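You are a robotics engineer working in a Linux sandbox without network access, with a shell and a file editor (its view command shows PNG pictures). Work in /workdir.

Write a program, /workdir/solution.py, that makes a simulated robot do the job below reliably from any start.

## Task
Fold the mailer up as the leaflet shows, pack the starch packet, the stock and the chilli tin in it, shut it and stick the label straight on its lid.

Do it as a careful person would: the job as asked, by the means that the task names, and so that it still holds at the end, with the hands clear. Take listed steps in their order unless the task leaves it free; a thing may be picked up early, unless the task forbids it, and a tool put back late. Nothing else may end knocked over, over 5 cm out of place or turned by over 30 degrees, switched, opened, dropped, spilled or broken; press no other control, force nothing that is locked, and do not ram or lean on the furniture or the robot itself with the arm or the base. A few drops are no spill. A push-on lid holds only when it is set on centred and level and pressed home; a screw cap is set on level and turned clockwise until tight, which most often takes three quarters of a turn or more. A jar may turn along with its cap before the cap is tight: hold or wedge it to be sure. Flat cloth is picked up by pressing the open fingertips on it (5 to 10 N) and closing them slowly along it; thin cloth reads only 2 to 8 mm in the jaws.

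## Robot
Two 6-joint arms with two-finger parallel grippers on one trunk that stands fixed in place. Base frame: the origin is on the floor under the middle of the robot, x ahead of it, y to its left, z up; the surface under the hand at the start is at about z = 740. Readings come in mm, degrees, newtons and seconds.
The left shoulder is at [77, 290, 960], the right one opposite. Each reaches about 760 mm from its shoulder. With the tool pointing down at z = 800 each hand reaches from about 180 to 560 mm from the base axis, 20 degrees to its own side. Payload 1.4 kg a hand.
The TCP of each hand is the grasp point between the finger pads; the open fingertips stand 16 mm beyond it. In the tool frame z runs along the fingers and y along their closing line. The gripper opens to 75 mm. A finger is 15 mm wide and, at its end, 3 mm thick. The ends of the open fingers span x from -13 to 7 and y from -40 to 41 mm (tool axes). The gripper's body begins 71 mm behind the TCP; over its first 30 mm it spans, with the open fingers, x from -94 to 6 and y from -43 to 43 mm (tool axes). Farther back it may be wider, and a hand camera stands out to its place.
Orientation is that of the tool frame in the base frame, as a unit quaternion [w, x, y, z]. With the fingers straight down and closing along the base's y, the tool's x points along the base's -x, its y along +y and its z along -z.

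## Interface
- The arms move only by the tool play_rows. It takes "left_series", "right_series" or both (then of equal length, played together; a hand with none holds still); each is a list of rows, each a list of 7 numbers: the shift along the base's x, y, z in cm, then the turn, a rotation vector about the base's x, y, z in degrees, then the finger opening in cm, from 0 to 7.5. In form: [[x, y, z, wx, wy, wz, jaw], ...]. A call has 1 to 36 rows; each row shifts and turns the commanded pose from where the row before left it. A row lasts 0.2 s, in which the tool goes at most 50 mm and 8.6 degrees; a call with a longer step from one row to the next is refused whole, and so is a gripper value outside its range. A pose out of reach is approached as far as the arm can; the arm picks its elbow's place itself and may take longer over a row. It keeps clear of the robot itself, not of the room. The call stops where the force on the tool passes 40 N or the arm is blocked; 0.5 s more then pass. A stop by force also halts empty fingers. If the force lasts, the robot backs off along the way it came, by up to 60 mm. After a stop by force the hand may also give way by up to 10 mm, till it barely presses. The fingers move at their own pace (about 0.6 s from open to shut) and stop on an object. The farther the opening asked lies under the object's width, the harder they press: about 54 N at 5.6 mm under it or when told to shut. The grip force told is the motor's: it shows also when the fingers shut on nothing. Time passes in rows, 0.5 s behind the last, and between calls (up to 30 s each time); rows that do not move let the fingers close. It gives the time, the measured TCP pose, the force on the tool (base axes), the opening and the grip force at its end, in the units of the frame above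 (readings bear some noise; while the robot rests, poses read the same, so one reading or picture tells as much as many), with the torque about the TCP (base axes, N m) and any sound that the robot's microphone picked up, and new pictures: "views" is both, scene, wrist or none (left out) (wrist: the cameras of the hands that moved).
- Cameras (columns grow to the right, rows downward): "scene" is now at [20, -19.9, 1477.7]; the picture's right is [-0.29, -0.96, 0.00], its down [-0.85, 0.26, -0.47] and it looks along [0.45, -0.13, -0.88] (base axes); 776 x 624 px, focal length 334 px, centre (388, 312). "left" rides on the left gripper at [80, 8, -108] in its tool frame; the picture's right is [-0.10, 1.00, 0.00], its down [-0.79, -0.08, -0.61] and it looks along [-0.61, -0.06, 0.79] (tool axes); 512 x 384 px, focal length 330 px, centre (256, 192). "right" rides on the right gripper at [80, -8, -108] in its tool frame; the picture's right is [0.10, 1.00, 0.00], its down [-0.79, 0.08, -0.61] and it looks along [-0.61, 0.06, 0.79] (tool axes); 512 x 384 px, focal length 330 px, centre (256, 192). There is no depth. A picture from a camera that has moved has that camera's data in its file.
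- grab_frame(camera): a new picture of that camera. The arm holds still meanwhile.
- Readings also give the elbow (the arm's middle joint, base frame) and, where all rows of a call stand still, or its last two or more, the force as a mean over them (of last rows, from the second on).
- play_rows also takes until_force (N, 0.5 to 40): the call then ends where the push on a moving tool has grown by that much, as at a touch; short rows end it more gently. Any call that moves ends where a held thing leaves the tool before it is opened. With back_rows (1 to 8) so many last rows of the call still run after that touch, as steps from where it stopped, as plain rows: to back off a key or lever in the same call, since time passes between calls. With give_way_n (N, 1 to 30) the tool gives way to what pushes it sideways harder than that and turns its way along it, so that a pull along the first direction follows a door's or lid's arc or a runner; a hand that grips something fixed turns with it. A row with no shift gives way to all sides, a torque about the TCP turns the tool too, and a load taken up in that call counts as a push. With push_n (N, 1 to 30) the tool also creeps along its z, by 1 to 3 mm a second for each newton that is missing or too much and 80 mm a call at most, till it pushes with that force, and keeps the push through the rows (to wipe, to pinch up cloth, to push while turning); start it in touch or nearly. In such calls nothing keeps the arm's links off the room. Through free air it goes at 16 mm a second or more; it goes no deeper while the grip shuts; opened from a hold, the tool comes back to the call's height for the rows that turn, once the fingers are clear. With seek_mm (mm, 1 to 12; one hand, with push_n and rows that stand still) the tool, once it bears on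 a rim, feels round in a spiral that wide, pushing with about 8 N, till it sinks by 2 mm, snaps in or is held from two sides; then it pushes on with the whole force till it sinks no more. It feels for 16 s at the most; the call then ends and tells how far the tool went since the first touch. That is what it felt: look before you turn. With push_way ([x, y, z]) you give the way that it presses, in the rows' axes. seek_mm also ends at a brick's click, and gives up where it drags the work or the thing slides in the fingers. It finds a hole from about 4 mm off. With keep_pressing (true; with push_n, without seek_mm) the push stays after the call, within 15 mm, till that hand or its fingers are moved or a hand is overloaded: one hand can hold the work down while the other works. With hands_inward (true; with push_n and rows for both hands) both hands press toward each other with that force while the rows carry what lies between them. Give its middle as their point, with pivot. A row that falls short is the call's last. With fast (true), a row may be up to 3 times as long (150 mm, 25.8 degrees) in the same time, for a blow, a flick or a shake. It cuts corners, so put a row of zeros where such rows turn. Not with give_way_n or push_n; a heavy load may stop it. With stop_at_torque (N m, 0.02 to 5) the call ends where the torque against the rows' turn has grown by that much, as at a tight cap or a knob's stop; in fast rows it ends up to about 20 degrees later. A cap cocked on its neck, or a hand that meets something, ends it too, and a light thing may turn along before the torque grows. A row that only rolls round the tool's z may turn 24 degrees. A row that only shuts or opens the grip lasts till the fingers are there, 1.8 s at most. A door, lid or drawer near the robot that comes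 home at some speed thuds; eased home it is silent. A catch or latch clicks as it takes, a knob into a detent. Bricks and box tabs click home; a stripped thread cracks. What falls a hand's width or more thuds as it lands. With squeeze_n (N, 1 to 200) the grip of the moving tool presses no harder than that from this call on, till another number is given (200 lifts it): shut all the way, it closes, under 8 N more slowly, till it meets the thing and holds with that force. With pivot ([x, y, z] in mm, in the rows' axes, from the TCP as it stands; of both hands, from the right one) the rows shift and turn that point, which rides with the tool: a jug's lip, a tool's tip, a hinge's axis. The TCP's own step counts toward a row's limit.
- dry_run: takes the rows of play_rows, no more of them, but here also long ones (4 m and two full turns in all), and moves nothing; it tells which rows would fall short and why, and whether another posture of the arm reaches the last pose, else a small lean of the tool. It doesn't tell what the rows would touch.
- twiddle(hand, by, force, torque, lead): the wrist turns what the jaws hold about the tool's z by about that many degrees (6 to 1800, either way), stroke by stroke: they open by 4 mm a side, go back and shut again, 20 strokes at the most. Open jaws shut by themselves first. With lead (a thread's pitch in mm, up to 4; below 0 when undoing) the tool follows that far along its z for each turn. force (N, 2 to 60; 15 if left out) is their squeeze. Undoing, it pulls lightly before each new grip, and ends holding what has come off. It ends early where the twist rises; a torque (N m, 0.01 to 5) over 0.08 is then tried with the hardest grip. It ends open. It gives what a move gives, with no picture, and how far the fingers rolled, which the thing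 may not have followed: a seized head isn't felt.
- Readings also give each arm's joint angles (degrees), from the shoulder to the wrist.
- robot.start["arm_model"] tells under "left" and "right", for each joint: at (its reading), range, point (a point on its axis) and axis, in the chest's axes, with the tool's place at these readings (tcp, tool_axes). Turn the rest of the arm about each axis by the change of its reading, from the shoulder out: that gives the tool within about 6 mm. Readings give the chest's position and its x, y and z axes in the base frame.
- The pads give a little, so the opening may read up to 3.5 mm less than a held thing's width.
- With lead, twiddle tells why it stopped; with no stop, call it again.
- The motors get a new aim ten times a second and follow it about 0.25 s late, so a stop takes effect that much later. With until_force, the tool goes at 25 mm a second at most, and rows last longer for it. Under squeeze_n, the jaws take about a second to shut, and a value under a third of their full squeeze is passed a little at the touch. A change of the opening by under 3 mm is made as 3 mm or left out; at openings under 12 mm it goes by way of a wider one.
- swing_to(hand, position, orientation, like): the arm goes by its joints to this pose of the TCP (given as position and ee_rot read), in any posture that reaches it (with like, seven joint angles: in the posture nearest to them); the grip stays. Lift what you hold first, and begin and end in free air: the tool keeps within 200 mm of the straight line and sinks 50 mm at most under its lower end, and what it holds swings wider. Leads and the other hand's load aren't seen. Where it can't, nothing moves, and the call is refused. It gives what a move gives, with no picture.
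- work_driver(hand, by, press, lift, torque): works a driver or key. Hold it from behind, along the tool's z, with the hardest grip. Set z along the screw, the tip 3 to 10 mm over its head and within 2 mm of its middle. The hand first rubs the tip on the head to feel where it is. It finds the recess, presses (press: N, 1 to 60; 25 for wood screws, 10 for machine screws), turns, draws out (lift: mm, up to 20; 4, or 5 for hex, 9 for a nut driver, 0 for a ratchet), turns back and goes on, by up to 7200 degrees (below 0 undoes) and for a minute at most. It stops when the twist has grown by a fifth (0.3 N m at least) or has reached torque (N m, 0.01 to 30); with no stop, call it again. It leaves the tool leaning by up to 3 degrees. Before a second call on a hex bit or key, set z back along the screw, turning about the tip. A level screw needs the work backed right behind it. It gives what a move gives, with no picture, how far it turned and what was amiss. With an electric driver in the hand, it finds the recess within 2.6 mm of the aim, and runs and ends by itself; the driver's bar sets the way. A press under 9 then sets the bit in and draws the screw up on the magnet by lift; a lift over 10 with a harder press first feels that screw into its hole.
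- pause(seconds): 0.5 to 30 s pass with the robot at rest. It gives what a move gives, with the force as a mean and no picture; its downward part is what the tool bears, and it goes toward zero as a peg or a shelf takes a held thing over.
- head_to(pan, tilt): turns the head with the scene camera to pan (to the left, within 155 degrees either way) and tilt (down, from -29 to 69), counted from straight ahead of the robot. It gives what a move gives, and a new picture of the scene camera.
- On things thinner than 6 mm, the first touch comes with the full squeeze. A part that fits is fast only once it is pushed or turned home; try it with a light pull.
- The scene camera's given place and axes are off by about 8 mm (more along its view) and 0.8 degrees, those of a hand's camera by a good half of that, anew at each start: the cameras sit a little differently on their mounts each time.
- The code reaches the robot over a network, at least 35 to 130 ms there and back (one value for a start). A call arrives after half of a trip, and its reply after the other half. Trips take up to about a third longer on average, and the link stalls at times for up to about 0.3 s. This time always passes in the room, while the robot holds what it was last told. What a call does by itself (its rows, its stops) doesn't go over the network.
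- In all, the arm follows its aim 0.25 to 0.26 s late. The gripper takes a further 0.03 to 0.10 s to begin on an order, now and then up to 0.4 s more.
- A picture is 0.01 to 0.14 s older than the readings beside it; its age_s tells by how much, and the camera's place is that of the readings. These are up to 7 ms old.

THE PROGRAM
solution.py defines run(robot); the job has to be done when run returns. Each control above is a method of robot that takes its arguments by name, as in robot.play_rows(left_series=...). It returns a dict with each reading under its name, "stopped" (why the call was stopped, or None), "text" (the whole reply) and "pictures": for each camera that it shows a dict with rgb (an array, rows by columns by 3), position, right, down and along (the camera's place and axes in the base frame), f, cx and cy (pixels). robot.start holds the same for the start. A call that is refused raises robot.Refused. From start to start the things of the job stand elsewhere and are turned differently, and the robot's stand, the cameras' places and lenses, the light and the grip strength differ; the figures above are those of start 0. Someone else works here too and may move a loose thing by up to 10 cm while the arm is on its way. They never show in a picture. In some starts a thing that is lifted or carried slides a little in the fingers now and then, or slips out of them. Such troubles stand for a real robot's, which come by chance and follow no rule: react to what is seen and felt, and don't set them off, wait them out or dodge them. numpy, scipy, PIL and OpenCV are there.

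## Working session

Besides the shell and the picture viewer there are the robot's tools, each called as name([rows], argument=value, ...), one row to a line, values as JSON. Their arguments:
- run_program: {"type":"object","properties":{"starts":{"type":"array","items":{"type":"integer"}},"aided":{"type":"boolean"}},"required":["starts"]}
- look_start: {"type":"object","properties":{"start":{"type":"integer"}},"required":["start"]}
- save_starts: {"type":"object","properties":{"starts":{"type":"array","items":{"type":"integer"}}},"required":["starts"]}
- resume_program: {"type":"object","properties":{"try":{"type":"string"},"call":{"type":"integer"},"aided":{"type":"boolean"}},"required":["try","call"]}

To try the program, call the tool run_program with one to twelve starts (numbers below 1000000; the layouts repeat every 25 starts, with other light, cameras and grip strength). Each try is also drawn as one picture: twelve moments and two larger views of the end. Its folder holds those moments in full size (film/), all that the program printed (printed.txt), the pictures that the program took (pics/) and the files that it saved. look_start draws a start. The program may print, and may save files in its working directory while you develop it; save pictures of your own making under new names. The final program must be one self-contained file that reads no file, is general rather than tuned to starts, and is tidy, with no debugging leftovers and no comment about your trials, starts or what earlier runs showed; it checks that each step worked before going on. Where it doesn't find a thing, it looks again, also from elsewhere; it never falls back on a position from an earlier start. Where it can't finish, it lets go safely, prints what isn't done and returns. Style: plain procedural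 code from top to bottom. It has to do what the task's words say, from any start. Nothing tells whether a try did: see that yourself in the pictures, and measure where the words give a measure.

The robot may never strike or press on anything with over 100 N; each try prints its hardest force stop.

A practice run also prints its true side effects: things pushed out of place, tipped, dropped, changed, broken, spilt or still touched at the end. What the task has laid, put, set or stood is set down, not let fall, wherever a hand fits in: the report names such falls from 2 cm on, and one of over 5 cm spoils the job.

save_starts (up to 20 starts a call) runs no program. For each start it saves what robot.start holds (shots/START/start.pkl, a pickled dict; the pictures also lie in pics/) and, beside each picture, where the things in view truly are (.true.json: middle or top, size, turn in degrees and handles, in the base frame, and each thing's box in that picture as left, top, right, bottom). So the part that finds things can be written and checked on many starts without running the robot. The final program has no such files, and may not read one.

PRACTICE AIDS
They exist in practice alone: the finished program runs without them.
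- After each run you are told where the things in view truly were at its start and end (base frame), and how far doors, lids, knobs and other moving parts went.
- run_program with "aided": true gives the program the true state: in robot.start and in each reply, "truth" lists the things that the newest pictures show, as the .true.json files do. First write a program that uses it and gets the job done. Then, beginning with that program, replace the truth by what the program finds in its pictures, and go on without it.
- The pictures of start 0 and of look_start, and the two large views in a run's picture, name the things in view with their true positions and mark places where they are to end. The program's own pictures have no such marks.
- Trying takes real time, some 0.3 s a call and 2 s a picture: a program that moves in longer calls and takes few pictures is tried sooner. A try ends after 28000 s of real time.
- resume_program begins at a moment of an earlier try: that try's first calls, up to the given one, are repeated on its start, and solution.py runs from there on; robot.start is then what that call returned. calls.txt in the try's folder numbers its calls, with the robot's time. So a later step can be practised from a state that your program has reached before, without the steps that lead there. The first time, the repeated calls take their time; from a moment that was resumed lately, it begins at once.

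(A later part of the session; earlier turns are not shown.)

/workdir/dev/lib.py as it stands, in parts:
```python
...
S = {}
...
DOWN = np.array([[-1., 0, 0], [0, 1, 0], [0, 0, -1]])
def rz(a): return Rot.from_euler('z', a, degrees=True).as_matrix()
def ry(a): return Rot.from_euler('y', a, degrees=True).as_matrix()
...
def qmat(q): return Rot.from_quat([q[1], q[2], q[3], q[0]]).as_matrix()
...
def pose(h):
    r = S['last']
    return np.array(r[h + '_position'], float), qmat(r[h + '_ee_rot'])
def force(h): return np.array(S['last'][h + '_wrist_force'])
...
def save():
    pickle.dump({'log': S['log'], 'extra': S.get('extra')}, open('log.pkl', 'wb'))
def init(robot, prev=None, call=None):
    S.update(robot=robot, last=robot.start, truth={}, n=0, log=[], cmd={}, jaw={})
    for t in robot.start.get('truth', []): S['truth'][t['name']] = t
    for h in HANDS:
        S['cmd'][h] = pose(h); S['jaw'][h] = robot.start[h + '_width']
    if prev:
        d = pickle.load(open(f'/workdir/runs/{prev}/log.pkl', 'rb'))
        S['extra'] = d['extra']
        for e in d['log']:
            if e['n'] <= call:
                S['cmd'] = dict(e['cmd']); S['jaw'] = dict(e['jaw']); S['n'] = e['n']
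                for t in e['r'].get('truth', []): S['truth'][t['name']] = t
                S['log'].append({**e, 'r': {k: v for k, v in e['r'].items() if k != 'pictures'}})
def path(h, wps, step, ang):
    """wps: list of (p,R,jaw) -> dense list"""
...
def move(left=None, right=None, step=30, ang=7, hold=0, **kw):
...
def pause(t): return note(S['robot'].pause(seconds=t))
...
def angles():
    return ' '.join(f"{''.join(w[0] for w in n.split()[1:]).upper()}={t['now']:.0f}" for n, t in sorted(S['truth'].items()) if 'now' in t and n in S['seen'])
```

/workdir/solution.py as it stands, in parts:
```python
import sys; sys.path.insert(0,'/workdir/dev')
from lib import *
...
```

run_program(starts=[1], aided=true)

```text
start 1: the program ran to its end; ended at 37 s after 29 calls; force stops 0; side effects: none; picture: runs/004_start1/film.png
truly, at the start (base frame, mm): mailer middle [367.0, 38.0, 741.0], turned -87.0 degrees; starch packet middle [416.0, 452.0, 754.0], turned -77.0 degrees; mailer inside top [371.0, 38.0, 743.0], turned -87.0 degrees; stock middle [504.0, 468.0, 754.0], turned -77.0 degrees; chilli tin middle [327.0, 436.0, 754.0], turned -80.0 degrees; label middle [372.0, -374.0, 815.0], turned -75.0 degrees; label feeder middle [406.0, -364.0, 777.0], turned -75.0 degrees; mailer right inner wall middle [378.0, -191.0, 741.0], turned to 0.0 degrees (shut 90.0, open 0.0); mailer right wall top middle [376.0, -151.0, 741.0], turned to 0.0 degrees (shut 90.0, open 0.0); mailer right outer wall middle [374.0, -112.0, 741.0], turned to 0.0 degrees (shut 90.0, open 0.0); mailer right back ear middle [470.0, -94.0, 741.0], turned to 0.0 degrees (shut 90.0, open 0.0); mailer right front ear middle [277.0, -104.0, 741.0], turned to -0.0 degrees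 (shut 90.0, open 0.0); mailer left inner wall middle [356.0, 267.0, 741.0], turned to 0.0 degrees (shut 90.0, open 0.0); mailer left wall top middle [357.0, 228.0, 741.0], turned to 0.0 degrees (shut 90.0, open 0.0); mailer left outer wall middle [359.0, 188.0, 741.0], turned to 0.0 degrees (shut 90.0, open 0.0); mailer left front ear middle [264.0, 171.0, 741.0], turned to -0.0 degrees (shut 90.0, open 0.0)
truly, at the end (base frame, mm): mailer middle [367.0, 38.0, 741.0], turned -87.0 degrees; mailer inside top [371.0, 38.0, 743.0], turned -87.0 degrees; label middle [372.0, -374.0, 815.0], turned -75.0 degrees; mailer front wall middle [269.0, 33.0, 742.0], turned to 0.0 degrees (shut 90.0, open 0.0); mailer left outer wall middle [359.0, 188.0, 742.0], turned to 0.0 degrees (shut 90.0, open 0.0); mailer back wall middle [465.0, 43.0, 742.0], turned to 0.0 degrees (shut 90.0, open 0.0); mailer left front ear middle [264.0, 171.0, 742.0], turned to 0.0 degrees (shut 90.0, open 0.0); label feeder middle [406.0, -364.0, 777.0], turned -75.0 degrees; mailer right inner wall middle [378.0, -191.0, 742.0], turned to -0.0 degrees (shut 90.0, open 0.0); mailer left back ear middle [457.0, 180.0, 742.0], turned to 0.0 degrees (shut 90.0, open 0.0); mailer left wall top middle [357.0, 228.0, 742.0], turned to -0.0 degrees (shut 90.0, open 0.0); mailer right wall top middle [376.0, -151.0, 742.0], turned to -0.0 degrees (shut 90.0, open 0.0); mailer right outer wall middle [374.0, -112.0, 742.0], turned to 0.0 degrees (shut 90.0, open 0.0); mailer left inner wall middle [355.0, 267.0, 742.0], turned to -0.0 degrees (shut 90.0, open 0.0); mailer lid middle [561.0, 48.0, 742.0], turned to -0.0 degrees (shut 90.0, open 0.0); mailer right front ear middle [277.0, -104.0, 742.0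], turned to 0.0 degrees (shut 90.0, open 0.0)
truly, parts that move: mailer right inner wall turns from 90 (shut) to 0 (open) degrees: 0 at the start, 0 to 0 on the way, -0 at the end; mailer right wall top turns from 90 (shut) to 0 (open) degrees: 0 at the start, 0 to 0 on the way, -0 at the end; mailer right outer wall turns from 90 (shut) to 0 (open) degrees: 0 at the start, 0 to 0 on the way, 0 at the end; mailer right back ear turns from 90 (shut) to 0 (open) degrees: 0 at the start, 0 to 0 on the way, 0 at the end; mailer right front ear turns from 90 (shut) to 0 (open) degrees: -0 at the start, -0 to -0 on the way, 0 at the end; mailer left inner wall turns from 90 (shut) to 0 (open) degrees: 0 at the start, 0 to 0 on the way, -0 at the end; mailer left wall top turns from 90 (shut) to 0 (open) degrees: 0 at the start, 0 to 0 on the way, -0 at the end; mailer left outer wall turns from 90 (shut) to 0 (open) degrees: 0 at the start, 0 to 0 on the way, 0 at the end
 rerr=[0.3 0.2 0.5] F=[ 3.3 -2.6  0.2] w=0.0 q=[39.7, 41.0, 0.0, 68.2, 71.2, 90.1, -49.8]
#10  left t=15.8 p=[399.8  61.2 896.2] err=[-0.2  1.2 -3.8] rerr=[0.2 0.3 0.4] F=[ 4.  -3.1  0.5] w=0.0 q=[41.1, 33.0, 0.0, 80.9, 66.5, 89.9, -93.4]
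#12  left t=17.8 p=[397.3  58.4 901.8] err=[-2.7 -1.6  1.8] rerr=[-0.2 -0.2 -0.6] F=[-4.6  3.3 -1.8] w=75.0 q=[40.3, 39.7, 0.0, 68.7, 71.2, 89.9, -50.4]
#15  left t=22.9 p=[369.1  76.7 792.7] err=[ 2.1 -3.3  2.7] rerr=[-0.2 -0.5 -0.3] F=[0.3 0.3 0.9] w=0.0 q=[32.4, 41.8, 0.0, 91.3, 46.5, 90.1, 32.0]
#16  left t=23.9 p=[368.3  76.7 774.2] err=[ 1.3 -3.3  4.2] rerr=[-0.2 -0.6 -0.3] F=[ 0.4 -0.5  0.5] w=0.0 q=[32.4, 43.6, 0.0, 92.8, 43.0, 90.1, 32.1]
#17  left t=24.9 p=[368.8  77.2 770.8] err=[ 1.8 -2.8  4.8] rerr=[-0.2 -0.5 -0.3] F=[-0.9  0.2  0.8] w=0.0 q=[32.4, 44.1, 0.0, 92.8, 42.5, 90.1, 32.1]
#18  left t=25.9 p=[369.2  77.  767.7] err=[ 2.2 -3.   5.7] rerr=[-0.2 -0.5 -0.3] F=[0.6 0.1 2. ] w=0.0 q=[32.4, 44.6, 0.0, 92.8, 42.1, 90.1, 32.1]
#19  left t=26.9 p=[369.3  76.9 763.2] err=[ 2.3 -3.1  5.2] rerr=[-0.2 -0.5 -0.2] F=[-0.7  0.2  1.1] w=0.0 q=[32.3, 45.2, 0.0, 92.8, 41.4, 90.1, 32.1]
#20  left t=27.9 p=[369.6  76.8 759.8] err=[ 2.6 -3.2  5.8] rerr=[-0.3 -0.6 -0.2] F=[ 1.4 -0.6  1.3] w=0.0 q=[32.3, 45.6, 0.0, 93.0, 40.7, 90.1, 32.1]
#21  left t=28.8 p=[369.2  76.7 757.9] err=[ 2.2 -3.3  7.9] rerr=[-0.2 -0.6 -0.2] F=[-1.   0.8  2.8] w=0.0 q=[32.3, 45.8, 0.0, 93.2, 40.4, 90.1, 32.1]
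#22  left t=29.9 p=[369.3  76.7 757.7] err=[ 2.3 -3.3 11.7] rerr=[-0.3 -0.5 -0.2] F=[-1.2  0.6  4.9] w=0.0 q=[32.3, 45.8, 0.0, 93.2, 40.4, 90.1, 32.1]
#23  left t=30.9 p=[369.3  76.8 757.6] err=[ 2.3 -3.2 15.6] rerr=[-0.5 -0.5 -0.1] F=[-0.7  1.1  6.3] w=0.0 q=[32.2, 45.9, 0.0, 93.2, 40.4, 89.9, 32.1]
#24  left t=31.9 p=[369.3  76.7 757.4] err=[ 2.3 -3.3 19.4] rerr=[-0.5 -0.5 -0.1] F=[-2.3  1.5  9. ] w=0.0 q=[32.2, 45.9, 0.0, 93.1, 40.4, 89.9, 32.1]
#25  left t=32.9 p=[369.5  76.9 757. ] err=[ 2.5 -3.1 23. ] rerr=[-0.5 -0.5 -0.1] F=[-3.3  2.2  9.5] w=0.0 q=[32.2, 45.9, 0.0, 93.1, 40.4, 89.8, 32.1]
#26  left t=33.9 p=[369.4  76.8 756.8] err=[ 2.4 -3.2 26.8] rerr=[-0.7 -0.2 -0.1] F=[-1.4  2.  12.4] w=0.0 q=[32.1, 46.0, 0.0, 93.1, 40.3, 89.5, 32.0]
#27  left t=34.9 p=[368.8  76.2 756.7] err=[ 1.8 -3.8 30.7] rerr=[-0.7 -0.1 -0.1] F=[-3.1  3.4 14.3] w=0.0 q=[32.2, 46.1, 0.0, 93.0, 40.4, 89.4, 32.0]
#29  left t=36.6 p=[363.8  81.  843.7] err=[-3.2  1.  -6.3] rerr=[ 0.3  1.3 -0.2] F=[-3.6  1.5 -1.2] w=0.0 q=[32.0, 37.0, 0.0, 87.1, 57.1, 89.6, 31.9]
```

```bash
cd /workdir; ls runs/004_start1/pics/*.png | tr '\n' ' '; cat > dev/mont.py <<'E'
import sys,glob
from PIL import Image, ImageDraw
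def mont(files,out='/workdir/pics/m.png',cols=3,scale=1.0,crop=None):
    ims=[]
    for f in files:
        im=Image.open(f).convert('RGB')
        if 'scene' in f or 'film' in f:
            if crop: im=im.crop(crop)
        else: im=im.rotate(180)
        ims.append((f,im))
    W=int(512*scale);H=int(384*scale)
    M=Image.new('RGB',(W*min(cols,len(ims)),H*((len(ims)+cols-1)//cols)))
    for i,(f,im) in enumerate(ims):
        s=min(W/im.width,H/im.height); im=im.resize((int(im.width*s),int(im.height*s)),Image.LANCZOS)
        ImageDraw.Draw(im).text((3,3),f.split('/')[-1],fill=(255,255,0))
        M.paste(im,(W*(i%cols),H*(i//cols)))
    M.save(out)
if __name__=='__main__':
    import argparse
    ap=argparse.ArgumentParser(); ap.add_argument('run'); ap.add_argument('pat',nargs='*'); ap.add_argument('-c',type=int,default=3); ap.add_argument('-s',type=float,default=1); ap.add_argument('--crop',default='218,200,558,455'); ap.add_argument('-o',default='/workdir/pics/m.png'); ap.add_argument('-r',default=':')
    a=ap.parse_args()
    d=sorted(glob.glob('/workdir/runs/*'))[-1] if a.run=='last' else sorted(glob.glob(f'/workdir/runs/{a.run}*'))[0]
    fs=[]
    for p in a.pat or ['']: fs+=sorted(glob.glob(f'{d}/pics/*{p}*.png'))
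    fs=[f for f in fs if '/000_' not in f]
    fs=eval(f'fs[{a.r}]')
    print(d,len(fs))
    mont(fs,a.o,a.c,a.s,tuple(map(int,a.crop.split(','))) if a.crop!='0' else None)
E
python3 dev/mont.py last -c 4 -s 0.9
```

```text
runs/004_start1/pics/000_left.png runs/004_start1/pics/000_right.png runs/004_start1/pics/000_scene.png runs/004_start1/pics/001_left.png runs/004_start1/pics/001_right.png runs/004_start1/pics/002_left.png runs/004_start1/pics/002_right.png runs/004_start1/pics/003_left.png runs/004_start1/pics/003_right.png runs/004_start1/pics/006_right.png runs/004_start1/pics/009_right.png runs/004_start1/pics/011_right.png runs/004_start1/pics/013_right.png runs/004_start1/pics/016_right.png runs/004_start1/pics/034_left.png /workdir/runs/004_start1 12
```

View /workdir/pics/m.png

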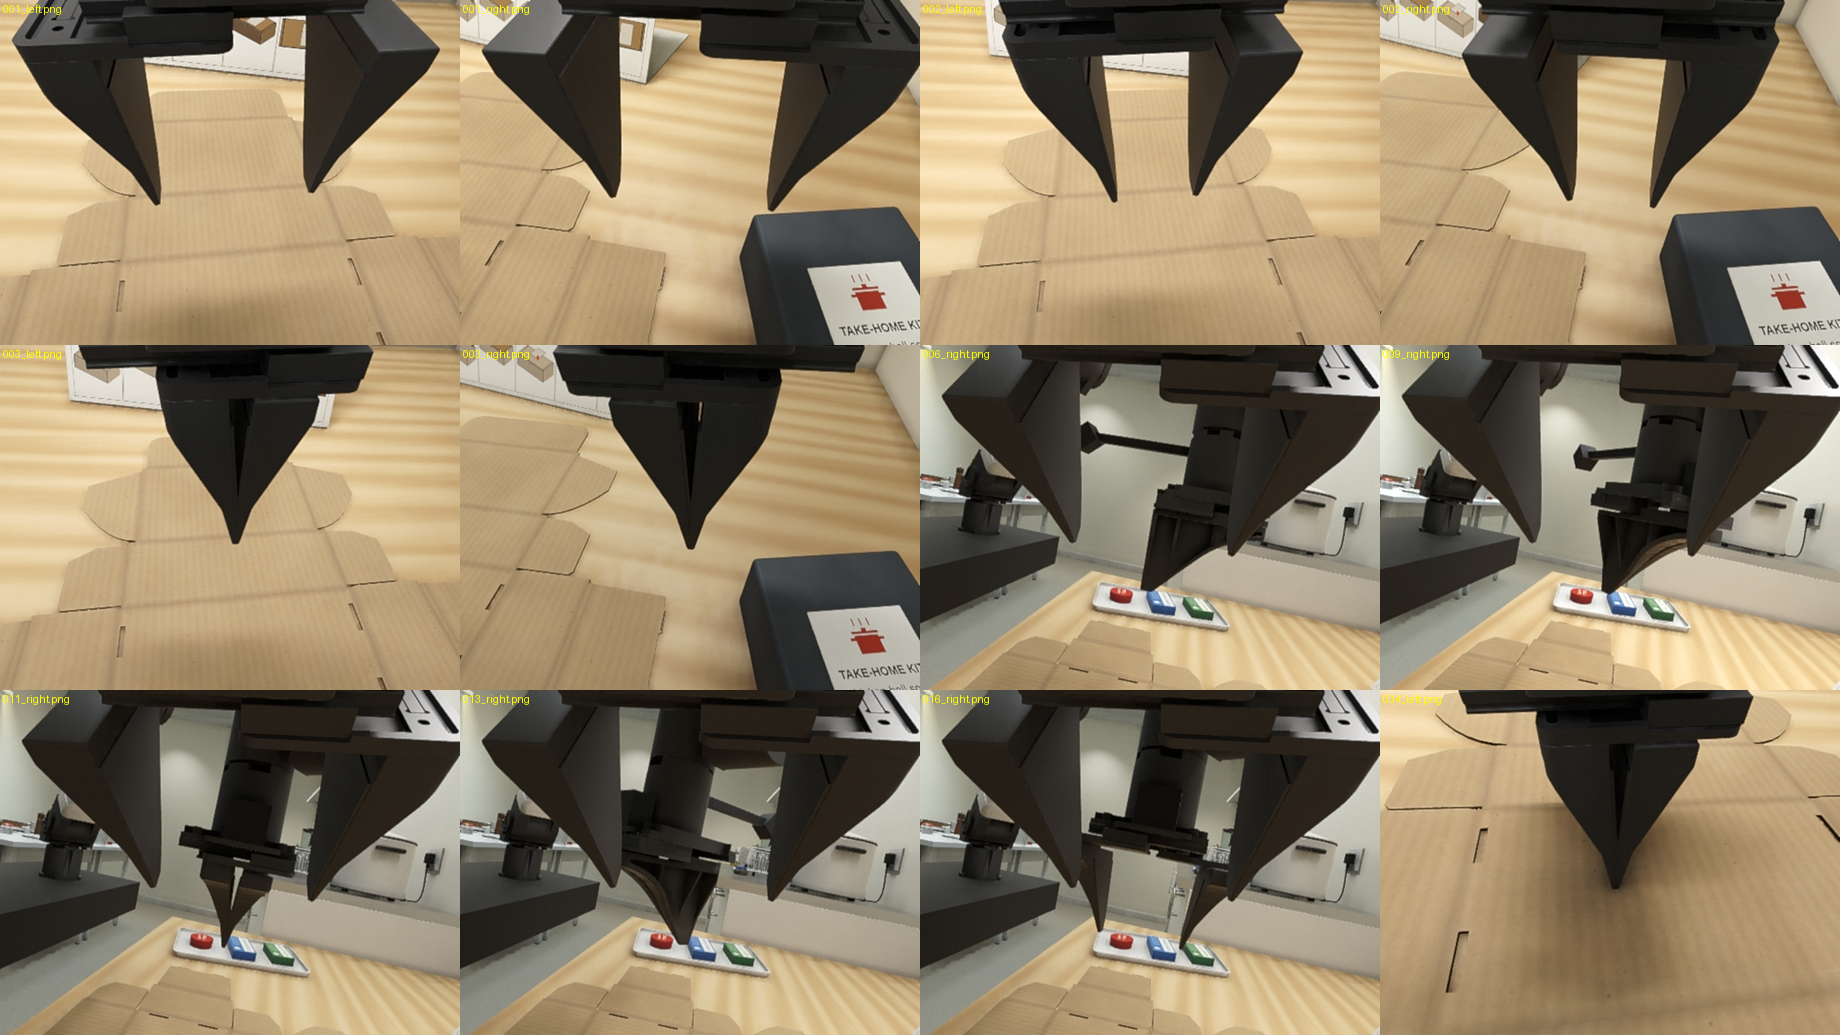

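```bash
cd /workdir; cat > dev/vis.py <<'E'
import numpy as np, cv2, pickle, glob, sys
sys.path.insert(0,'/workdir/dev')
from lib import *
def load(run):
    d=sorted(glob.glob('/workdir/runs/*'))[-1] if run=='last' else sorted(glob.glob(f'/workdir/runs/{run}*'))[0]
    return pickle.load(open(d+'/log.pkl','rb'))['log']
def proj(pic,P):
    d=np.asarray(P,float)-pic['position']
    z=d@pic['along']
    return np.stack([pic['cx']+pic['f']*(d@pic['right'])/z, pic['cy']+pic['f']*(d@pic['down'])/z],-1)
def ortho(pic,o,a,b,ra,rb,s,grid=10,gamma=1):
    A,B=np.meshgrid(np.arange(ra[0],ra[1],1/s),np.arange(rb[0],rb[1],1/s))
    uv=proj(pic,np.asarray(o)+A[...,None]*np.asarray(a)+B[...,None]*np.asarray(b)).astype(np.float32)
    im=cv2.remap(np.ascontiguousarray(pic['rgb']),uv[...,0]-.5,uv[...,1]-.5,cv2.INTER_CUBIC)
    im=(255*(im/255.)**gamma).astype(np.uint8)
    if grid:
        for x in range(int(np.ceil(ra[0]/grid))*grid,int(ra[1]),grid):
            X=int((x-ra[0])*s); im[:,X]=im[:,X]*0.7+np.array([0,70,70]); cv2.putText(im,str(x),(X,10),0,0.35,(255,255,0))
        for y in range(int(np.ceil(rb[0]/grid))*grid,int(rb[1]),grid):
            Y=int((y-rb[0])*s); im[Y]=im[Y]*0.7+np.array([0,70,70]); cv2.putText(im,str(y),(0,Y),0,0.35,(255,255,0))
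    return im
def write(im,f='/workdir/pics/m.png'): cv2.imwrite(f,im[...,::-1])
E
python3 - <<'E'
import sys; sys.path.insert(0,'dev')
from vis import *
L=load('004')
ims=[]
for e in L:
    r=e['r']
    if e['n'] in (5,9,13):
        p=np.array(r['left_position']);R=qmat(r['left_ee_rot'])
        a=R[:,0] if e['n']==5 else R[:,1]
        ims.append(ortho(r['pictures']['right'],p,a,R[:,2],(-110,110) if e['n']==5 else (-80,80),(-200,40),3,gamma=0.5,grid=20))
    if r.get('pictures'): print(e['n'],list(r['pictures']))
write(np.hstack(ims))
E
```

```text
1 ['right', 'left']
2 ['right', 'left']
3 ['right', 'left']Traceback (most recent call last):
  File "<stdin>", line 8, in <module>
KeyError: 'left_position'
```

View /workdir/pics/m.png

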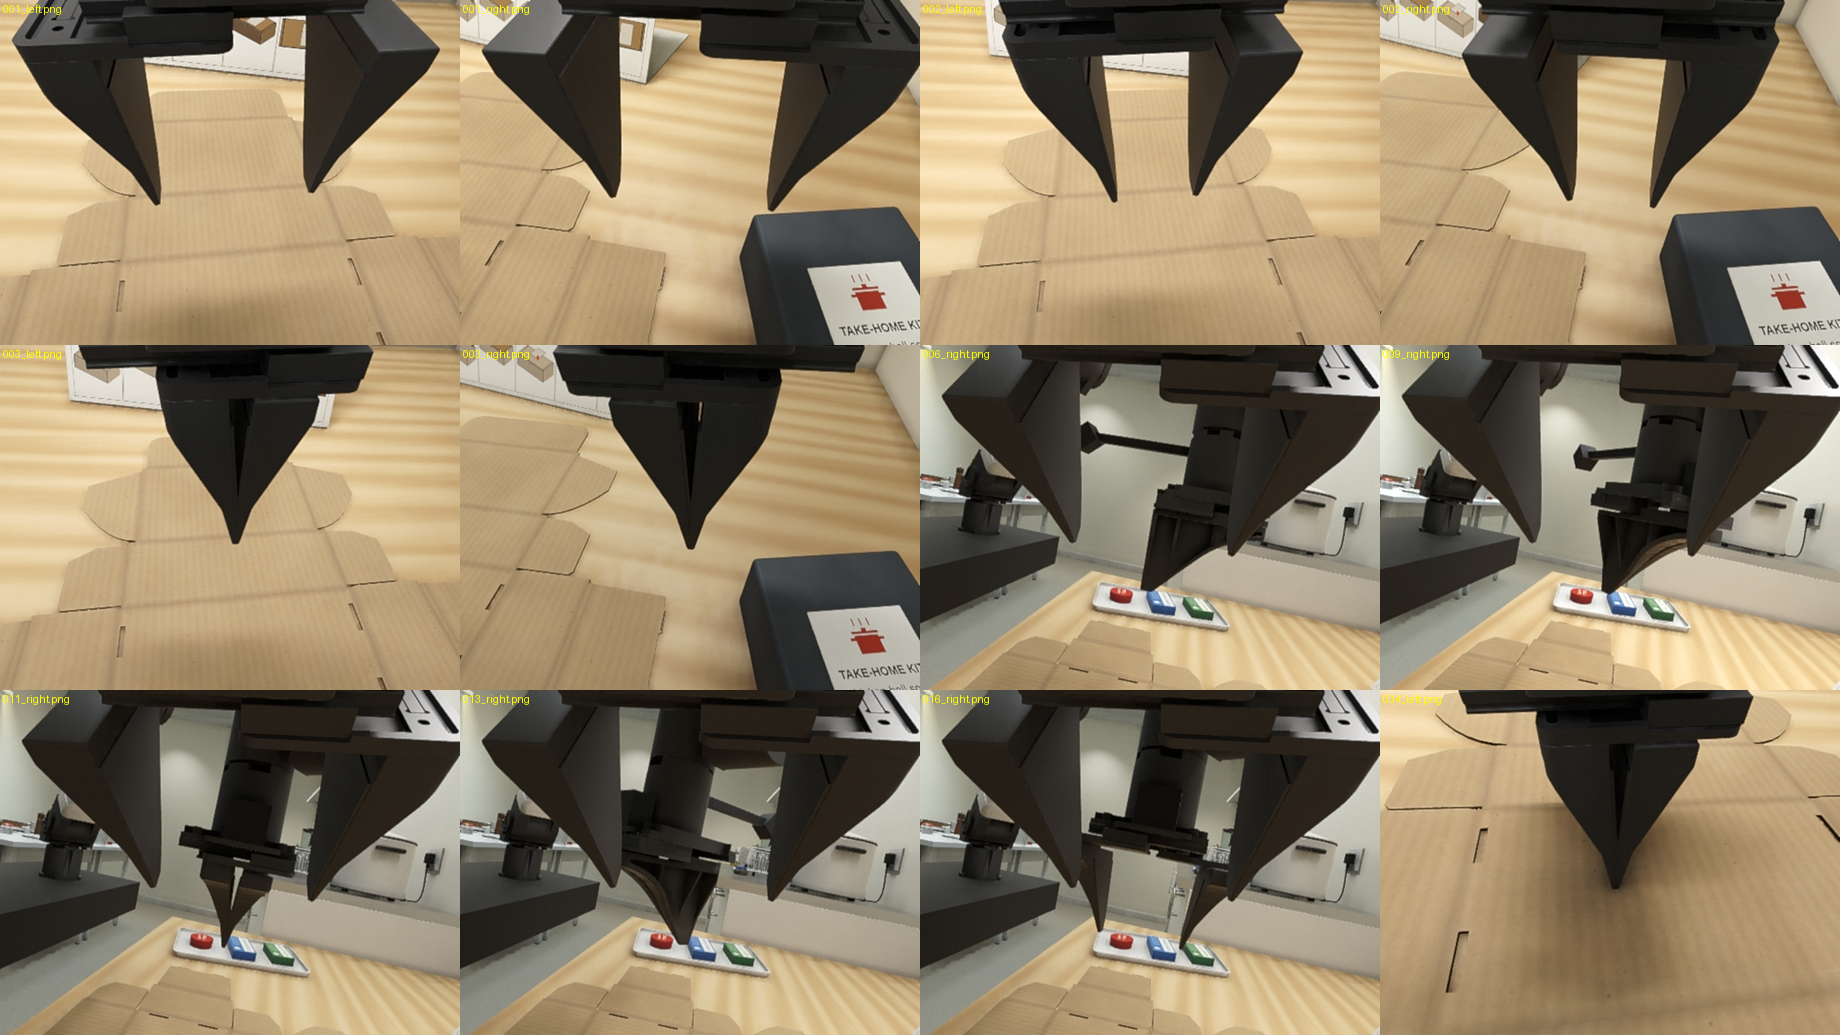

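```bash
cd /workdir; python3 - <<'E'
import sys; sys.path.insert(0,'dev')
from vis import *
L=load('004')
ims=[]
for e in L:
    r=e['r']
    if 'left_position' in r: p=np.array(r['left_position']);R=qmat(r['left_ee_rot'])
    if e['n']==5: print(r.keys())
    if e['n'] in (5,9,13):
        a=R[:,0] if e['n']==5 else R[:,1]
        ims.append(ortho(r['pictures']['right'],p,a,R[:,2],(-110,110) if e['n']==5 else (-80,80),(-200,40),3,gamma=0.5,grid=20))
write(np.hstack(ims))
E
```

```text
dict_keys(['stopped', 'text', 'taken', 'truth', 'pictures'])
```

View /workdir/pics/m.png

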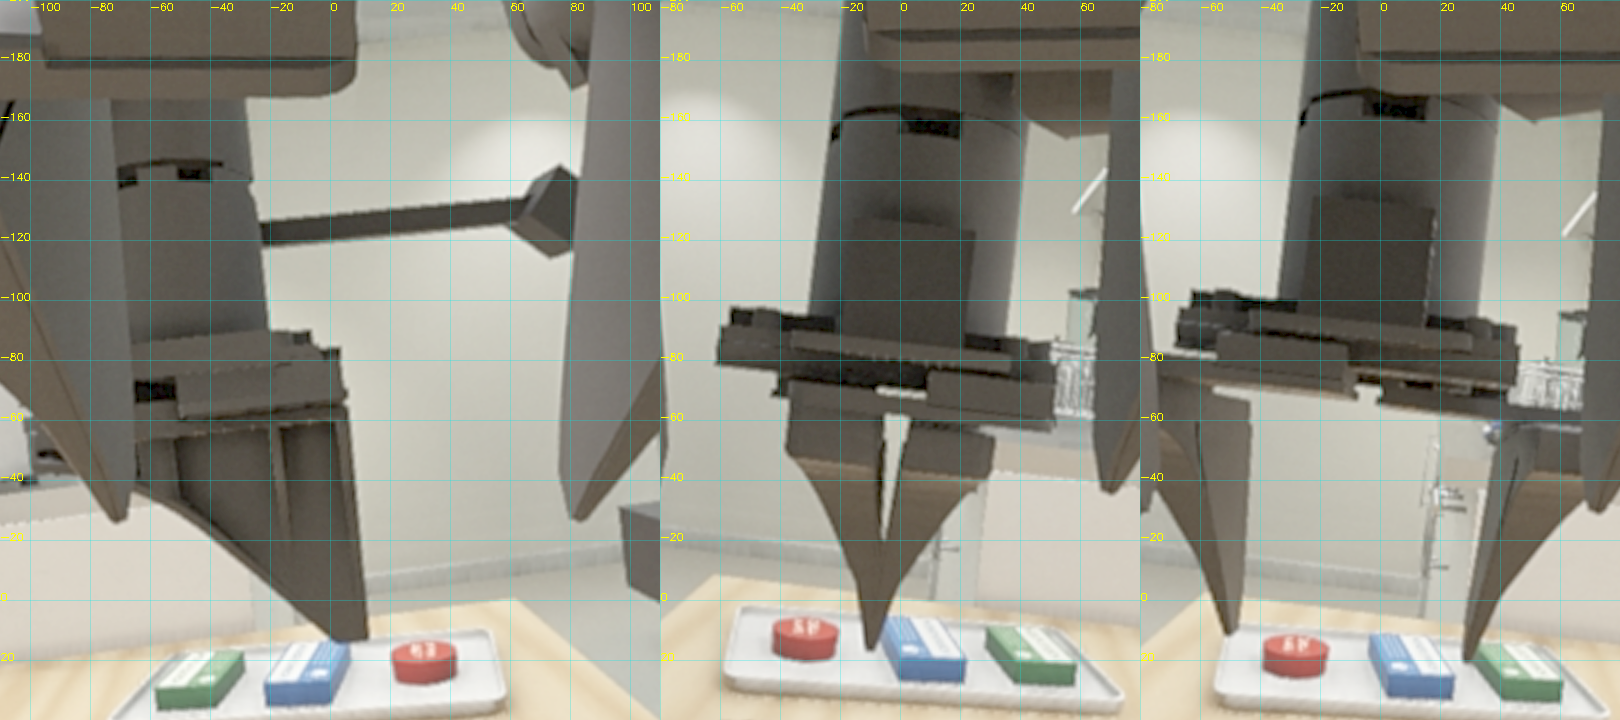

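```bash
cd /workdir; cat >> dev/lib.py <<'E'
TIP = np.array([2., 0, 16])
def frame_truth():
    t = S['truth']['mailer']
    S['M'] = (np.array([t['centre'][0], t['centre'][1], 740.]), rz(t['yaw'] + 90))
def W(p): return S['M'][0] + S['M'][1] @ np.array(p, float)
def tool(yaw=0, lean=0, toward=0):
    """tool pointing down, turned by yaw, tip leaning by `lean` toward direction `toward` (mailer frame)"""
    return rz(toward) @ ry(-lean) @ rz(-toward) @ rz(yaw) @ DOWN
def at(p, R, jaw=None, tip=TIP):
    Rw = S['M'][1] @ R
    return (W(p) - Rw @ np.array(tip, float), Rw, jaw)
def tipat(h, tip=TIP):
    p, R = pose(h)
    return S['M'][1].T @ (p + R @ np.array(tip, float) - S['M'][0])
def st(tag=''):
    m = S['truth']['mailer']
    print(f"#{S['n']} {tag} L{tipat('left')} F{force('left')} R{tipat('right')} F{force('right')} M{m['centre']},{m['yaw']},{m['tilt']} {angles()}")
E
cat > solution.py <<'E'
import sys; sys.path.insert(0,'/workdir/dev')
from lib import *
def run(robot):
    init(robot)
    try: main(robot)
    finally: save()
def main(robot):
    frame_truth()
    RR=tool(0,20,90); RL=tool(0,25,0)
    move(left=[at([-60,200,150],tool(),0),at([-150,50,40],RL,0)], right=[at([0,-250,160],tool(),0),at([0,-90,100],RR),at([0,-90,20],RR)],views='both'); st()
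    move(right=[at([0,-90,-18],RR)],step=10); st()
    move(left=[at([-146,50,-8],RL)],step=10,views='both'); st()
    move(left=[at([-122,50,-6],RL)],step=5); st()
    for a in range(5,125,8):
        r=62
        move(left=[at([-61.5-r*np.cos(np.radians(a)),50,r*np.sin(np.radians(a))],RL)],step=5,views='both' if a in(21,53,85) else None); st(f'a={a}')
    move(left=[at([-150,50,80],RL)],step=10,views='both'); st()
    pause(5); st()
    pause(20); st()
E
```

```text
(no output)
```

run_program(starts=[1], aided=true)

```text
start 1: the program ran to its end; ended at 51 s after 22 calls; force stops 0; side effects: kit box is still touched; picture: runs/005_start1/film.png
truly, at the start (base frame, mm): mailer middle [367.0, 38.0, 741.0], turned -87.0 degrees; starch packet middle [416.0, 452.0, 754.0], turned -77.0 degrees; mailer inside top [371.0, 38.0, 743.0], turned -87.0 degrees; stock middle [504.0, 468.0, 754.0], turned -77.0 degrees; chilli tin middle [327.0, 436.0, 754.0], turned -80.0 degrees; label middle [372.0, -374.0, 815.0], turned -75.0 degrees; label feeder middle [406.0, -364.0, 777.0], turned -75.0 degrees; mailer right inner wall middle [378.0, -191.0, 741.0], turned to 0.0 degrees (shut 90.0, open 0.0); mailer right wall top middle [376.0, -151.0, 741.0], turned to 0.0 degrees (shut 90.0, open 0.0); mailer right outer wall middle [374.0, -112.0, 741.0], turned to 0.0 degrees (shut 90.0, open 0.0); mailer right back ear middle [470.0, -94.0, 741.0], turned to 0.0 degrees (shut 90.0, open 0.0); mailer right front ear middle [277.0, -104.0, 741.0], turned to -0.0 degrees (shut 90.0, open 0.0); mailer left inner wall middle [356.0, 267.0, 741.0], turned to 0.0 degrees (shut 90.0, open 0.0); mailer left wall top middle [357.0, 228.0, 741.0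], turned to 0.0 degrees (shut 90.0, open 0.0); mailer left outer wall middle [359.0, 188.0, 741.0], turned to 0.0 degrees (shut 90.0, open 0.0); mailer left front ear middle [264.0, 171.0, 741.0], turned to -0.0 degrees (shut 90.0, open 0.0)
truly, at the end (base frame, mm): mailer middle [367.0, 39.0, 741.0], turned -87.0 degrees; starch packet middle [416.0, 452.0, 754.0], turned -77.0 degrees; mailer inside top [371.0, 39.0, 743.0], turned -87.0 degrees; stock middle [504.0, 468.0, 754.0], turned -77.0 degrees; mailer right outer wall middle [374.0, -111.0, 741.0], turned to 0.0 degrees (shut 90.0, open 0.0); mailer right wall top middle [376.0, -151.0, 742.0], turned to -0.0 degrees (shut 90.0, open 0.0); mailer right back ear middle [470.0, -94.0, 741.0], turned to 0.0 degrees (shut 90.0, open 0.0); mailer right front ear middle [277.0, -103.0, 742.0], turned to 0.0 degrees (shut 90.0, open 0.0); mailer back wall middle [465.0, 44.0, 741.0], turned to 0.0 degrees (shut 90.0, open 0.0); mailer right inner wall middle [378.0, -190.0, 742.0], turned to -0.0 degrees (shut 90.0, open 0.0); mailer front wall middle [269.0, 34.0, 741.0], turned to 0.0 degrees (shut 90.0, open 0.0); mailer left front ear middle [264.0, 171.0, 742.0], turned to -0.0 degrees (shut 90.0, open 0.0); mailer right lid wing middle [568.0, -81.0, 741.0], turned to 0.0 degrees (shut 90.0, open 0.0); mailer lid middle [561.0, 48.0, 742.0], turned to -0.0 degrees (shut 90.0, open 0.0); mailer left outer wall middle [360.0, 189.0, 741.0], turned to -0.0 degrees (shut 90.0, open 0.0); mailer left back ear middle [457.0, 181.0, 742.0], turned to -0.0 degrees (shut 90.0, open 0.0)
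truly, parts that move: mailer right inner wall turns from 90 (shut) to 0 (open) degrees: 0 at the start, 0 to 0 on the way, -0 at the end; mailer right wall top turns from 90 (shut) to 0 (open) degrees: 0 at the start, 0 to 0 on the way, -0 at the end; mailer right outer wall turns from 90 (shut) to 0 (open) degrees: 0 at the start, 0 to 0 on the way, 0 at the end; mailer right back ear turns from 90 (shut) to 0 (open) degrees: 0 at the start, 0 to 0 on the way, 0 at the end; mailer right front ear turns from 90 (shut) to 0 (open) degrees: -0 at the start, -0 to -0 on the way, 0 at the end; mailer left inner wall turns from 90 (shut) to 0 (open) degrees: 0 at the start, 0 to 0 on the way, -0 at the end; mailer left wall top turns from 90 (shut) to 0 (open) degrees: 0 at the start, 0 to 0 on the way, -0 at the end; mailer left outer wall turns from 90 (shut) to 0 (open) degrees: 0 at the start, 0 to 0 on the way, -0 at the end
   92.2] F[-1.1 -0.7 -2.2] R[  3.7 -90.2   4. ] F[-1.3 -3.4 10. ] M[367.0, 38.0, 741.0],-87.0,0 BW=0 FW=0 LFE=-0 LOW=-0 LWT=-0 L=-0 RBE=0 RFE=0 RIW=-0 RLW=0 ROW=0 RWT=-0
#11 a=53 L[-102.    56.6   97.2] F[-0.8  0.6 -1.9] R[  3.7 -90.2   4. ] F[-2.  -3.1 10.5] M[367.0, 38.0, 741.0],-87.0,0 BW=0 FW=0 LFE=-0 LOW=-0 LWT=-0 L=-0 RBE=0 RFE=0 RIW=-0 RLW=0 ROW=0 RWT=-0
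#12 a=61 L[-94.3  56.1 103.2] F[-2.2  1.7 -0.4] R[  3.7 -90.1   4. ] F[-1.8 -4.5 10.8] M[367.0, 38.0, 741.0],-87.0,0 BW=0 FW=0 LFE=-0 LOW=-0 LWT=-0 L=-0 RBE=0 RFE=0 RIW=-0 RLW=0 ROW=0 RWT=-0
#13 a=69 L[-86.3  56.1 108.7] F[-1.8  2.  -0.4] R[  3.7 -90.    4. ] F[-2.1 -3.1 10.5] M[367.0, 38.0, 741.0],-87.0,0 BW=0 FW=0 LFE=-0 LOW=-0 LWT=-0 L=-0 RBE=0 RFE=0 RIW=-0 RLW=0 ROW=0 RWT=-0
#14 a=77 L[-77.5  56.  112.2] F[-1.6  2.4 -0.2] R[  3.7 -90.    4. ] F[-2.2 -4.2 10.7] M[367.0, 38.0, 741.0],-87.0,0 BW=0 FW=0 LFE=-0 LOW=-0 LWT=-0 L=-0 RBE=0 RFE=0 RIW=-0 RLW=0 ROW=0 RWT=-0
#15 a=85 L[-69.4  55.8 113.2] F[-2.5  0.3  0.1] R[  3.7 -90.    4. ] F[-2.  -3.4 10.4] M[367.0, 38.0, 741.0],-87.0,0 BW=0 FW=0 LFE=-0 LIW=-0 LOW=-0 LWT=-0 L=-0 RBE=0 RFE=0 RIW=-0 RLW=0 ROW=0 RWT=-0
#16 a=93 L[-61.5  56.5 113.5] F[-1.7  1.  -2.5] R[  3.7 -90.    4. ] F[-1.4 -3.2 10.7] M[367.0, 38.0, 741.0],-87.0,0 BW=0 FW=0 LBE=-0 LFE=-0 LOW=-0 LWT=-0 L=-0 RBE=0 RFE=0 RIW=-0 RLW=0 ROW=0 RWT=-0
#17 a=101 L[-53.9  57.  113.2] F[-3.   2.1 -0.1] R[  3.7 -90.    4. ] F[-2.3 -3.5  9.9] M[367.0, 38.0, 741.0],-87.0,0 BW=0 FW=0 LBE=-0 LFE=-0 LOW=-0 LWT=-0 L=-0 RBE=0 RFE=0 RIW=-0 RLW=0 ROW=0 RWT=-0
#18 a=109 L[-45.6  56.7 110.5] F[-4.7  3.   0.6] R[  3.7 -90.    4. ] F[-1.2 -4.  10.3] M[367.0, 38.0, 741.0],-87.0,0 BW=0 FW=0 LBE=-0 LFE=-0 LOW=-0 LWT=-0 L=-0 RBE=0 RFE=0 RIW=-0 RLW=0 ROW=0 RWT=-0
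#19 a=117 L[-37.1  56.2 107.5] F[-3.   0.8  0.5] R[  3.7 -90.    4. ] F[-1.1 -3.2 10.1] M[367.0, 38.0, 741.0],-87.0,0 BW=0 FW=0 LBE=-0 LFE=-0 LOW=-0 LWT=-0 L=-0 RBE=0 RFE=0 RIW=-0 RLW=0 ROW=0 RWT=-0
#20  L[-149.5   52.5  130.8] F[ 1.9 -1.  -0.4] R[  3.8 -90.    4. ] F[-1.5 -3.2 10.8] M[367.0, 38.0, 741.0],-87.0,0 BW=0 FW=0 LBE=-0 LFE=-0 LOW=-0 L=-0 RBE=0 RFE=0 RIW=-0 RLW=0 ROW=0 RWT=-0
#21  L[-149.7   52.6  130.7] F[ 0.2 -1.6  0.4] R[  3.8 -89.9   4. ] F[-1.9 -3.1 10.2] M[367.0, 39.0, 741.0],-87.0,0 BW=0 FW=0 LBE=-0 LFE=-0 LOW=-0 L=-0 RBE=0 RFE=0 RIW=-0 RLW=0 ROW=0 RWT=-0
#22  L[-150.5   53.1  130.6] F[ 0.4 -0.2 -0.6] R[  3.9 -89.7   4.1] F[-1.1 -3.8 10.1] M[367.0, 39.0, 741.0],-87.0,0 BW=0 FW=0 LBE=-0 LFE=-0 LOW=-0 L=-0 RBE=0 RFE=0 RIW=-0 RLW=0 ROW=0 RWT=-0
```

```bash
cd /workdir; cat runs/$(ls runs | tail -1)/printed.txt | cut -c1-220; python3 dev/mont.py last -c 4 -s 0.8
```

```text
#1  L[-146.    53.    47.2] F[1.1 1.6 0.7] R[  4.2 -90.5  25.1] F[1.1 0.1 1.4] M[367.0, 38.0, 741.0],-87.0,0 BW=-0 FW=0 LIW=0 LOW=0 LWT=0 L=-0 RBE=0 RFE=-0 RIW=0 RLW=0 ROW=0 RWT=0
#2  L[-146.    53.1   47.2] F[-0.2 -0.2  0.9] R[  3.6 -90.2   4. ] F[-2.5 -3.9 10.9] M[367.0, 38.0, 741.0],-87.0,0 BW=0 FW=0 LIW=-0 LOW=-0 LWT=-0 L=-0 RBE=0 RFE=0 RIW=-0 RLW=0 ROW=0 RWT=-0
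#3  L[-146.    53.1   47.2] F[0.4 1.3 0.9] R[  3.6 -90.2   4.1] F[-2.5 -3.2  9.6] M[367.0, 38.0, 741.0],-87.0,0 BW=0 FW=0 LIW=-0 LOW=-0 LWT=-0 L=-0 RBE=0 RFE=0 RIW=-0 RLW=0 ROW=0 RWT=-0
#4  L[-125.5   57.3   46. ] F[-1.8  1.2  0.3] R[  3.6 -90.2   4. ] F[-1.6 -3.1 11.1] M[367.0, 38.0, 741.0],-87.0,0 BW=0 FW=0 LIW=-0 LOW=-0 LWT=-0 L=-0 RBE=0 RFE=0 RIW=-0 RLW=0 ROW=0 RWT=-0
#5 a=5 L[-125.9   58.7   53. ] F[-0.1 -0.4 -1.7] R[  3.6 -90.2   4. ] F[-1.6 -3.4  9.7] M[367.0, 38.0, 741.0],-87.0,0 BW=0 FW=0 LIW=-0 LOW=-0 LWT=-0 L=-0 RBE=0 RFE=0 RIW=-0 RLW=0 ROW=0 RWT=-0
#6 a=13 L[-125.3   57.9   62.5] F[-1.3  0.3 -0.9] R[  3.6 -90.2   4. ] F[-2.  -4.1 10.6] M[367.0, 38.0, 741.0],-87.0,0 BW=0 FW=0 LIW=-0 LOW=-0 LWT=-0 L=-0 RBE=0 RFE=0 RIW=-0 RLW=0 ROW=0 RWT=-0
#7 a=21 L[-122.6   57.    70.3] F[-0.2 -0.3 -1.2] R[  3.6 -90.2   4. ] F[-1.2 -2.8 11.3] M[367.0, 38.0, 741.0],-87.0,0 BW=0 FW=0 LFE=-0 LOW=-0 LWT=-0 L=-0 RBE=0 RFE=0 RIW=-0 RLW=0 ROW=0 RWT=-0
#8 a=29 L[-119.2   57.5   77.2] F[ 0.1 -0.3 -1.9] R[  3.6 -90.2   4. ] F[-2.1 -2.  10.5] M[367.0, 38.0, 741.0],-87.0,0 BW=0 FW=0 LFE=-0 LOW=-0 LWT=-0 L=-0 RBE=0 RFE=0 RIW=-0 RLW=0 ROW=0 RWT=-0
#9 a=37 L[-114.4   56.5   85.6] F[ 0.5 -0.3 -1.8] R[  3.6 -90.2   4. ] F[-0.9 -2.5 10.5] M[367.0, 38.0, 741.0],-87.0,0 BW=0 FW=0 LFE=-0 LOW=-0 LWT=-0 L=-0 RBE=0 RFE=0 RIW=-0 RLW=0 ROW=0 RWT=-0
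#10 a=45 L[-109.4   56.4   92.2] F[-1.1 -0.7 -2.2] R[  3.7 -90.2   4. ] F[-1.3 -3.4 10. ] M[367.0, 38.0, 741.0],-87.0,0 BW=0 FW=0 LFE=-0 LOW=-0 LWT=-0 L=-0 RBE=0 RFE=0 RIW=-0 RLW=0 ROW=0 RWT=-0
#11 a=53 L[-102.    56.6   97.2] F[-0.8  0.6 -1.9] R[  3.7 -90.2   4. ] F[-2.  -3.1 10.5] M[367.0, 38.0, 741.0],-87.0,0 BW=0 FW=0 LFE=-0 LOW=-0 LWT=-0 L=-0 RBE=0 RFE=0 RIW=-0 RLW=0 ROW=0 RWT=-0
#12 a=61 L[-94.3  56.1 103.2] F[-2.2  1.7 -0.4] R[  3.7 -90.1   4. ] F[-1.8 -4.5 10.8] M[367.0, 38.0, 741.0],-87.0,0 BW=0 FW=0 LFE=-0 LOW=-0 LWT=-0 L=-0 RBE=0 RFE=0 RIW=-0 RLW=0 ROW=0 RWT=-0
#13 a=69 L[-86.3  56.1 108.7] F[-1.8  2.  -0.4] R[  3.7 -90.    4. ] F[-2.1 -3.1 10.5] M[367.0, 38.0, 741.0],-87.0,0 BW=0 FW=0 LFE=-0 LOW=-0 LWT=-0 L=-0 RBE=0 RFE=0 RIW=-0 RLW=0 ROW=0 RWT=-0
#14 a=77 L[-77.5  56.  112.2] F[-1.6  2.4 -0.2] R[  3.7 -90.    4. ] F[-2.2 -4.2 10.7] M[367.0, 38.0, 741.0],-87.0,0 BW=0 FW=0 LFE=-0 LOW=-0 LWT=-0 L=-0 RBE=0 RFE=0 RIW=-0 RLW=0 ROW=0 RWT=-0
#15 a=85 L[-69.4  55.8 113.2] F[-2.5  0.3  0.1] R[  3.7 -90.    4. ] F[-2.  -3.4 10.4] M[367.0, 38.0, 741.0],-87.0,0 BW=0 FW=0 LFE=-0 LIW=-0 LOW=-0 LWT=-0 L=-0 RBE=0 RFE=0 RIW=-0 RLW=0 ROW=0 RWT=-0
#16 a=93 L[-61.5  56.5 113.5] F[-1.7  1.  -2.5] R[  3.7 -90.    4. ] F[-1.4 -3.2 10.7] M[367.0, 38.0, 741.0],-87.0,0 BW=0 FW=0 LBE=-0 LFE=-0 LOW=-0 LWT=-0 L=-0 RBE=0 RFE=0 RIW=-0 RLW=0 ROW=0 RWT=-0
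#17 a=101 L[-53.9  57.  113.2] F[-3.   2.1 -0.1] R[  3.7 -90.    4. ] F[-2.3 -3.5  9.9] M[367.0, 38.0, 741.0],-87.0,0 BW=0 FW=0 LBE=-0 LFE=-0 LOW=-0 LWT=-0 L=-0 RBE=0 RFE=0 RIW=-0 RLW=0 ROW=0 RWT=-0
#18 a=109 L[-45.6  56.7 110.5] F[-4.7  3.   0.6] R[  3.7 -90.    4. ] F[-1.2 -4.  10.3] M[367.0, 38.0, 741.0],-87.0,0 BW=0 FW=0 LBE=-0 LFE=-0 LOW=-0 LWT=-0 L=-0 RBE=0 RFE=0 RIW=-0 RLW=0 ROW=0 RWT=-0
#19 a=117 L[-37.1  56.2 107.5] F[-3.   0.8  0.5] R[  3.7 -90.    4. ] F[-1.1 -3.2 10.1] M[367.0, 38.0, 741.0],-87.0,0 BW=0 FW=0 LBE=-0 LFE=-0 LOW=-0 LWT=-0 L=-0 RBE=0 RFE=0 RIW=-0 RLW=0 ROW=0 RWT=-0
#20  L[-149.5   52.5  130.8] F[ 1.9 -1.  -0.4] R[  3.8 -90.    4. ] F[-1.5 -3.2 10.8] M[367.0, 38.0, 741.0],-87.0,0 BW=0 FW=0 LBE=-0 LFE=-0 LOW=-0 L=-0 RBE=0 RFE=0 RIW=-0 RLW=0 ROW=0 RWT=-0
#21  L[-149.7   52.6  130.7] F[ 0.2 -1.6  0.4] R[  3.8 -89.9   4. ] F[-1.9 -3.1 10.2] M[367.0, 39.0, 741.0],-87.0,0 BW=0 FW=0 LBE=-0 LFE=-0 LOW=-0 L=-0 RBE=0 RFE=0 RIW=-0 RLW=0 ROW=0 RWT=-0
#22  L[-150.5   53.1  130.6] F[ 0.4 -0.2 -0.6] R[  3.9 -89.7   4.1] F[-1.1 -3.8 10.1] M[367.0, 39.0, 741.0],-87.0,0 BW=0 FW=0 LBE=-0 LFE=-0 LOW=-0 L=-0 RBE=0 RFE=0 RIW=-0 RLW=0 ROW=0 RWT=-0
/workdir/runs/005_start1 13
```

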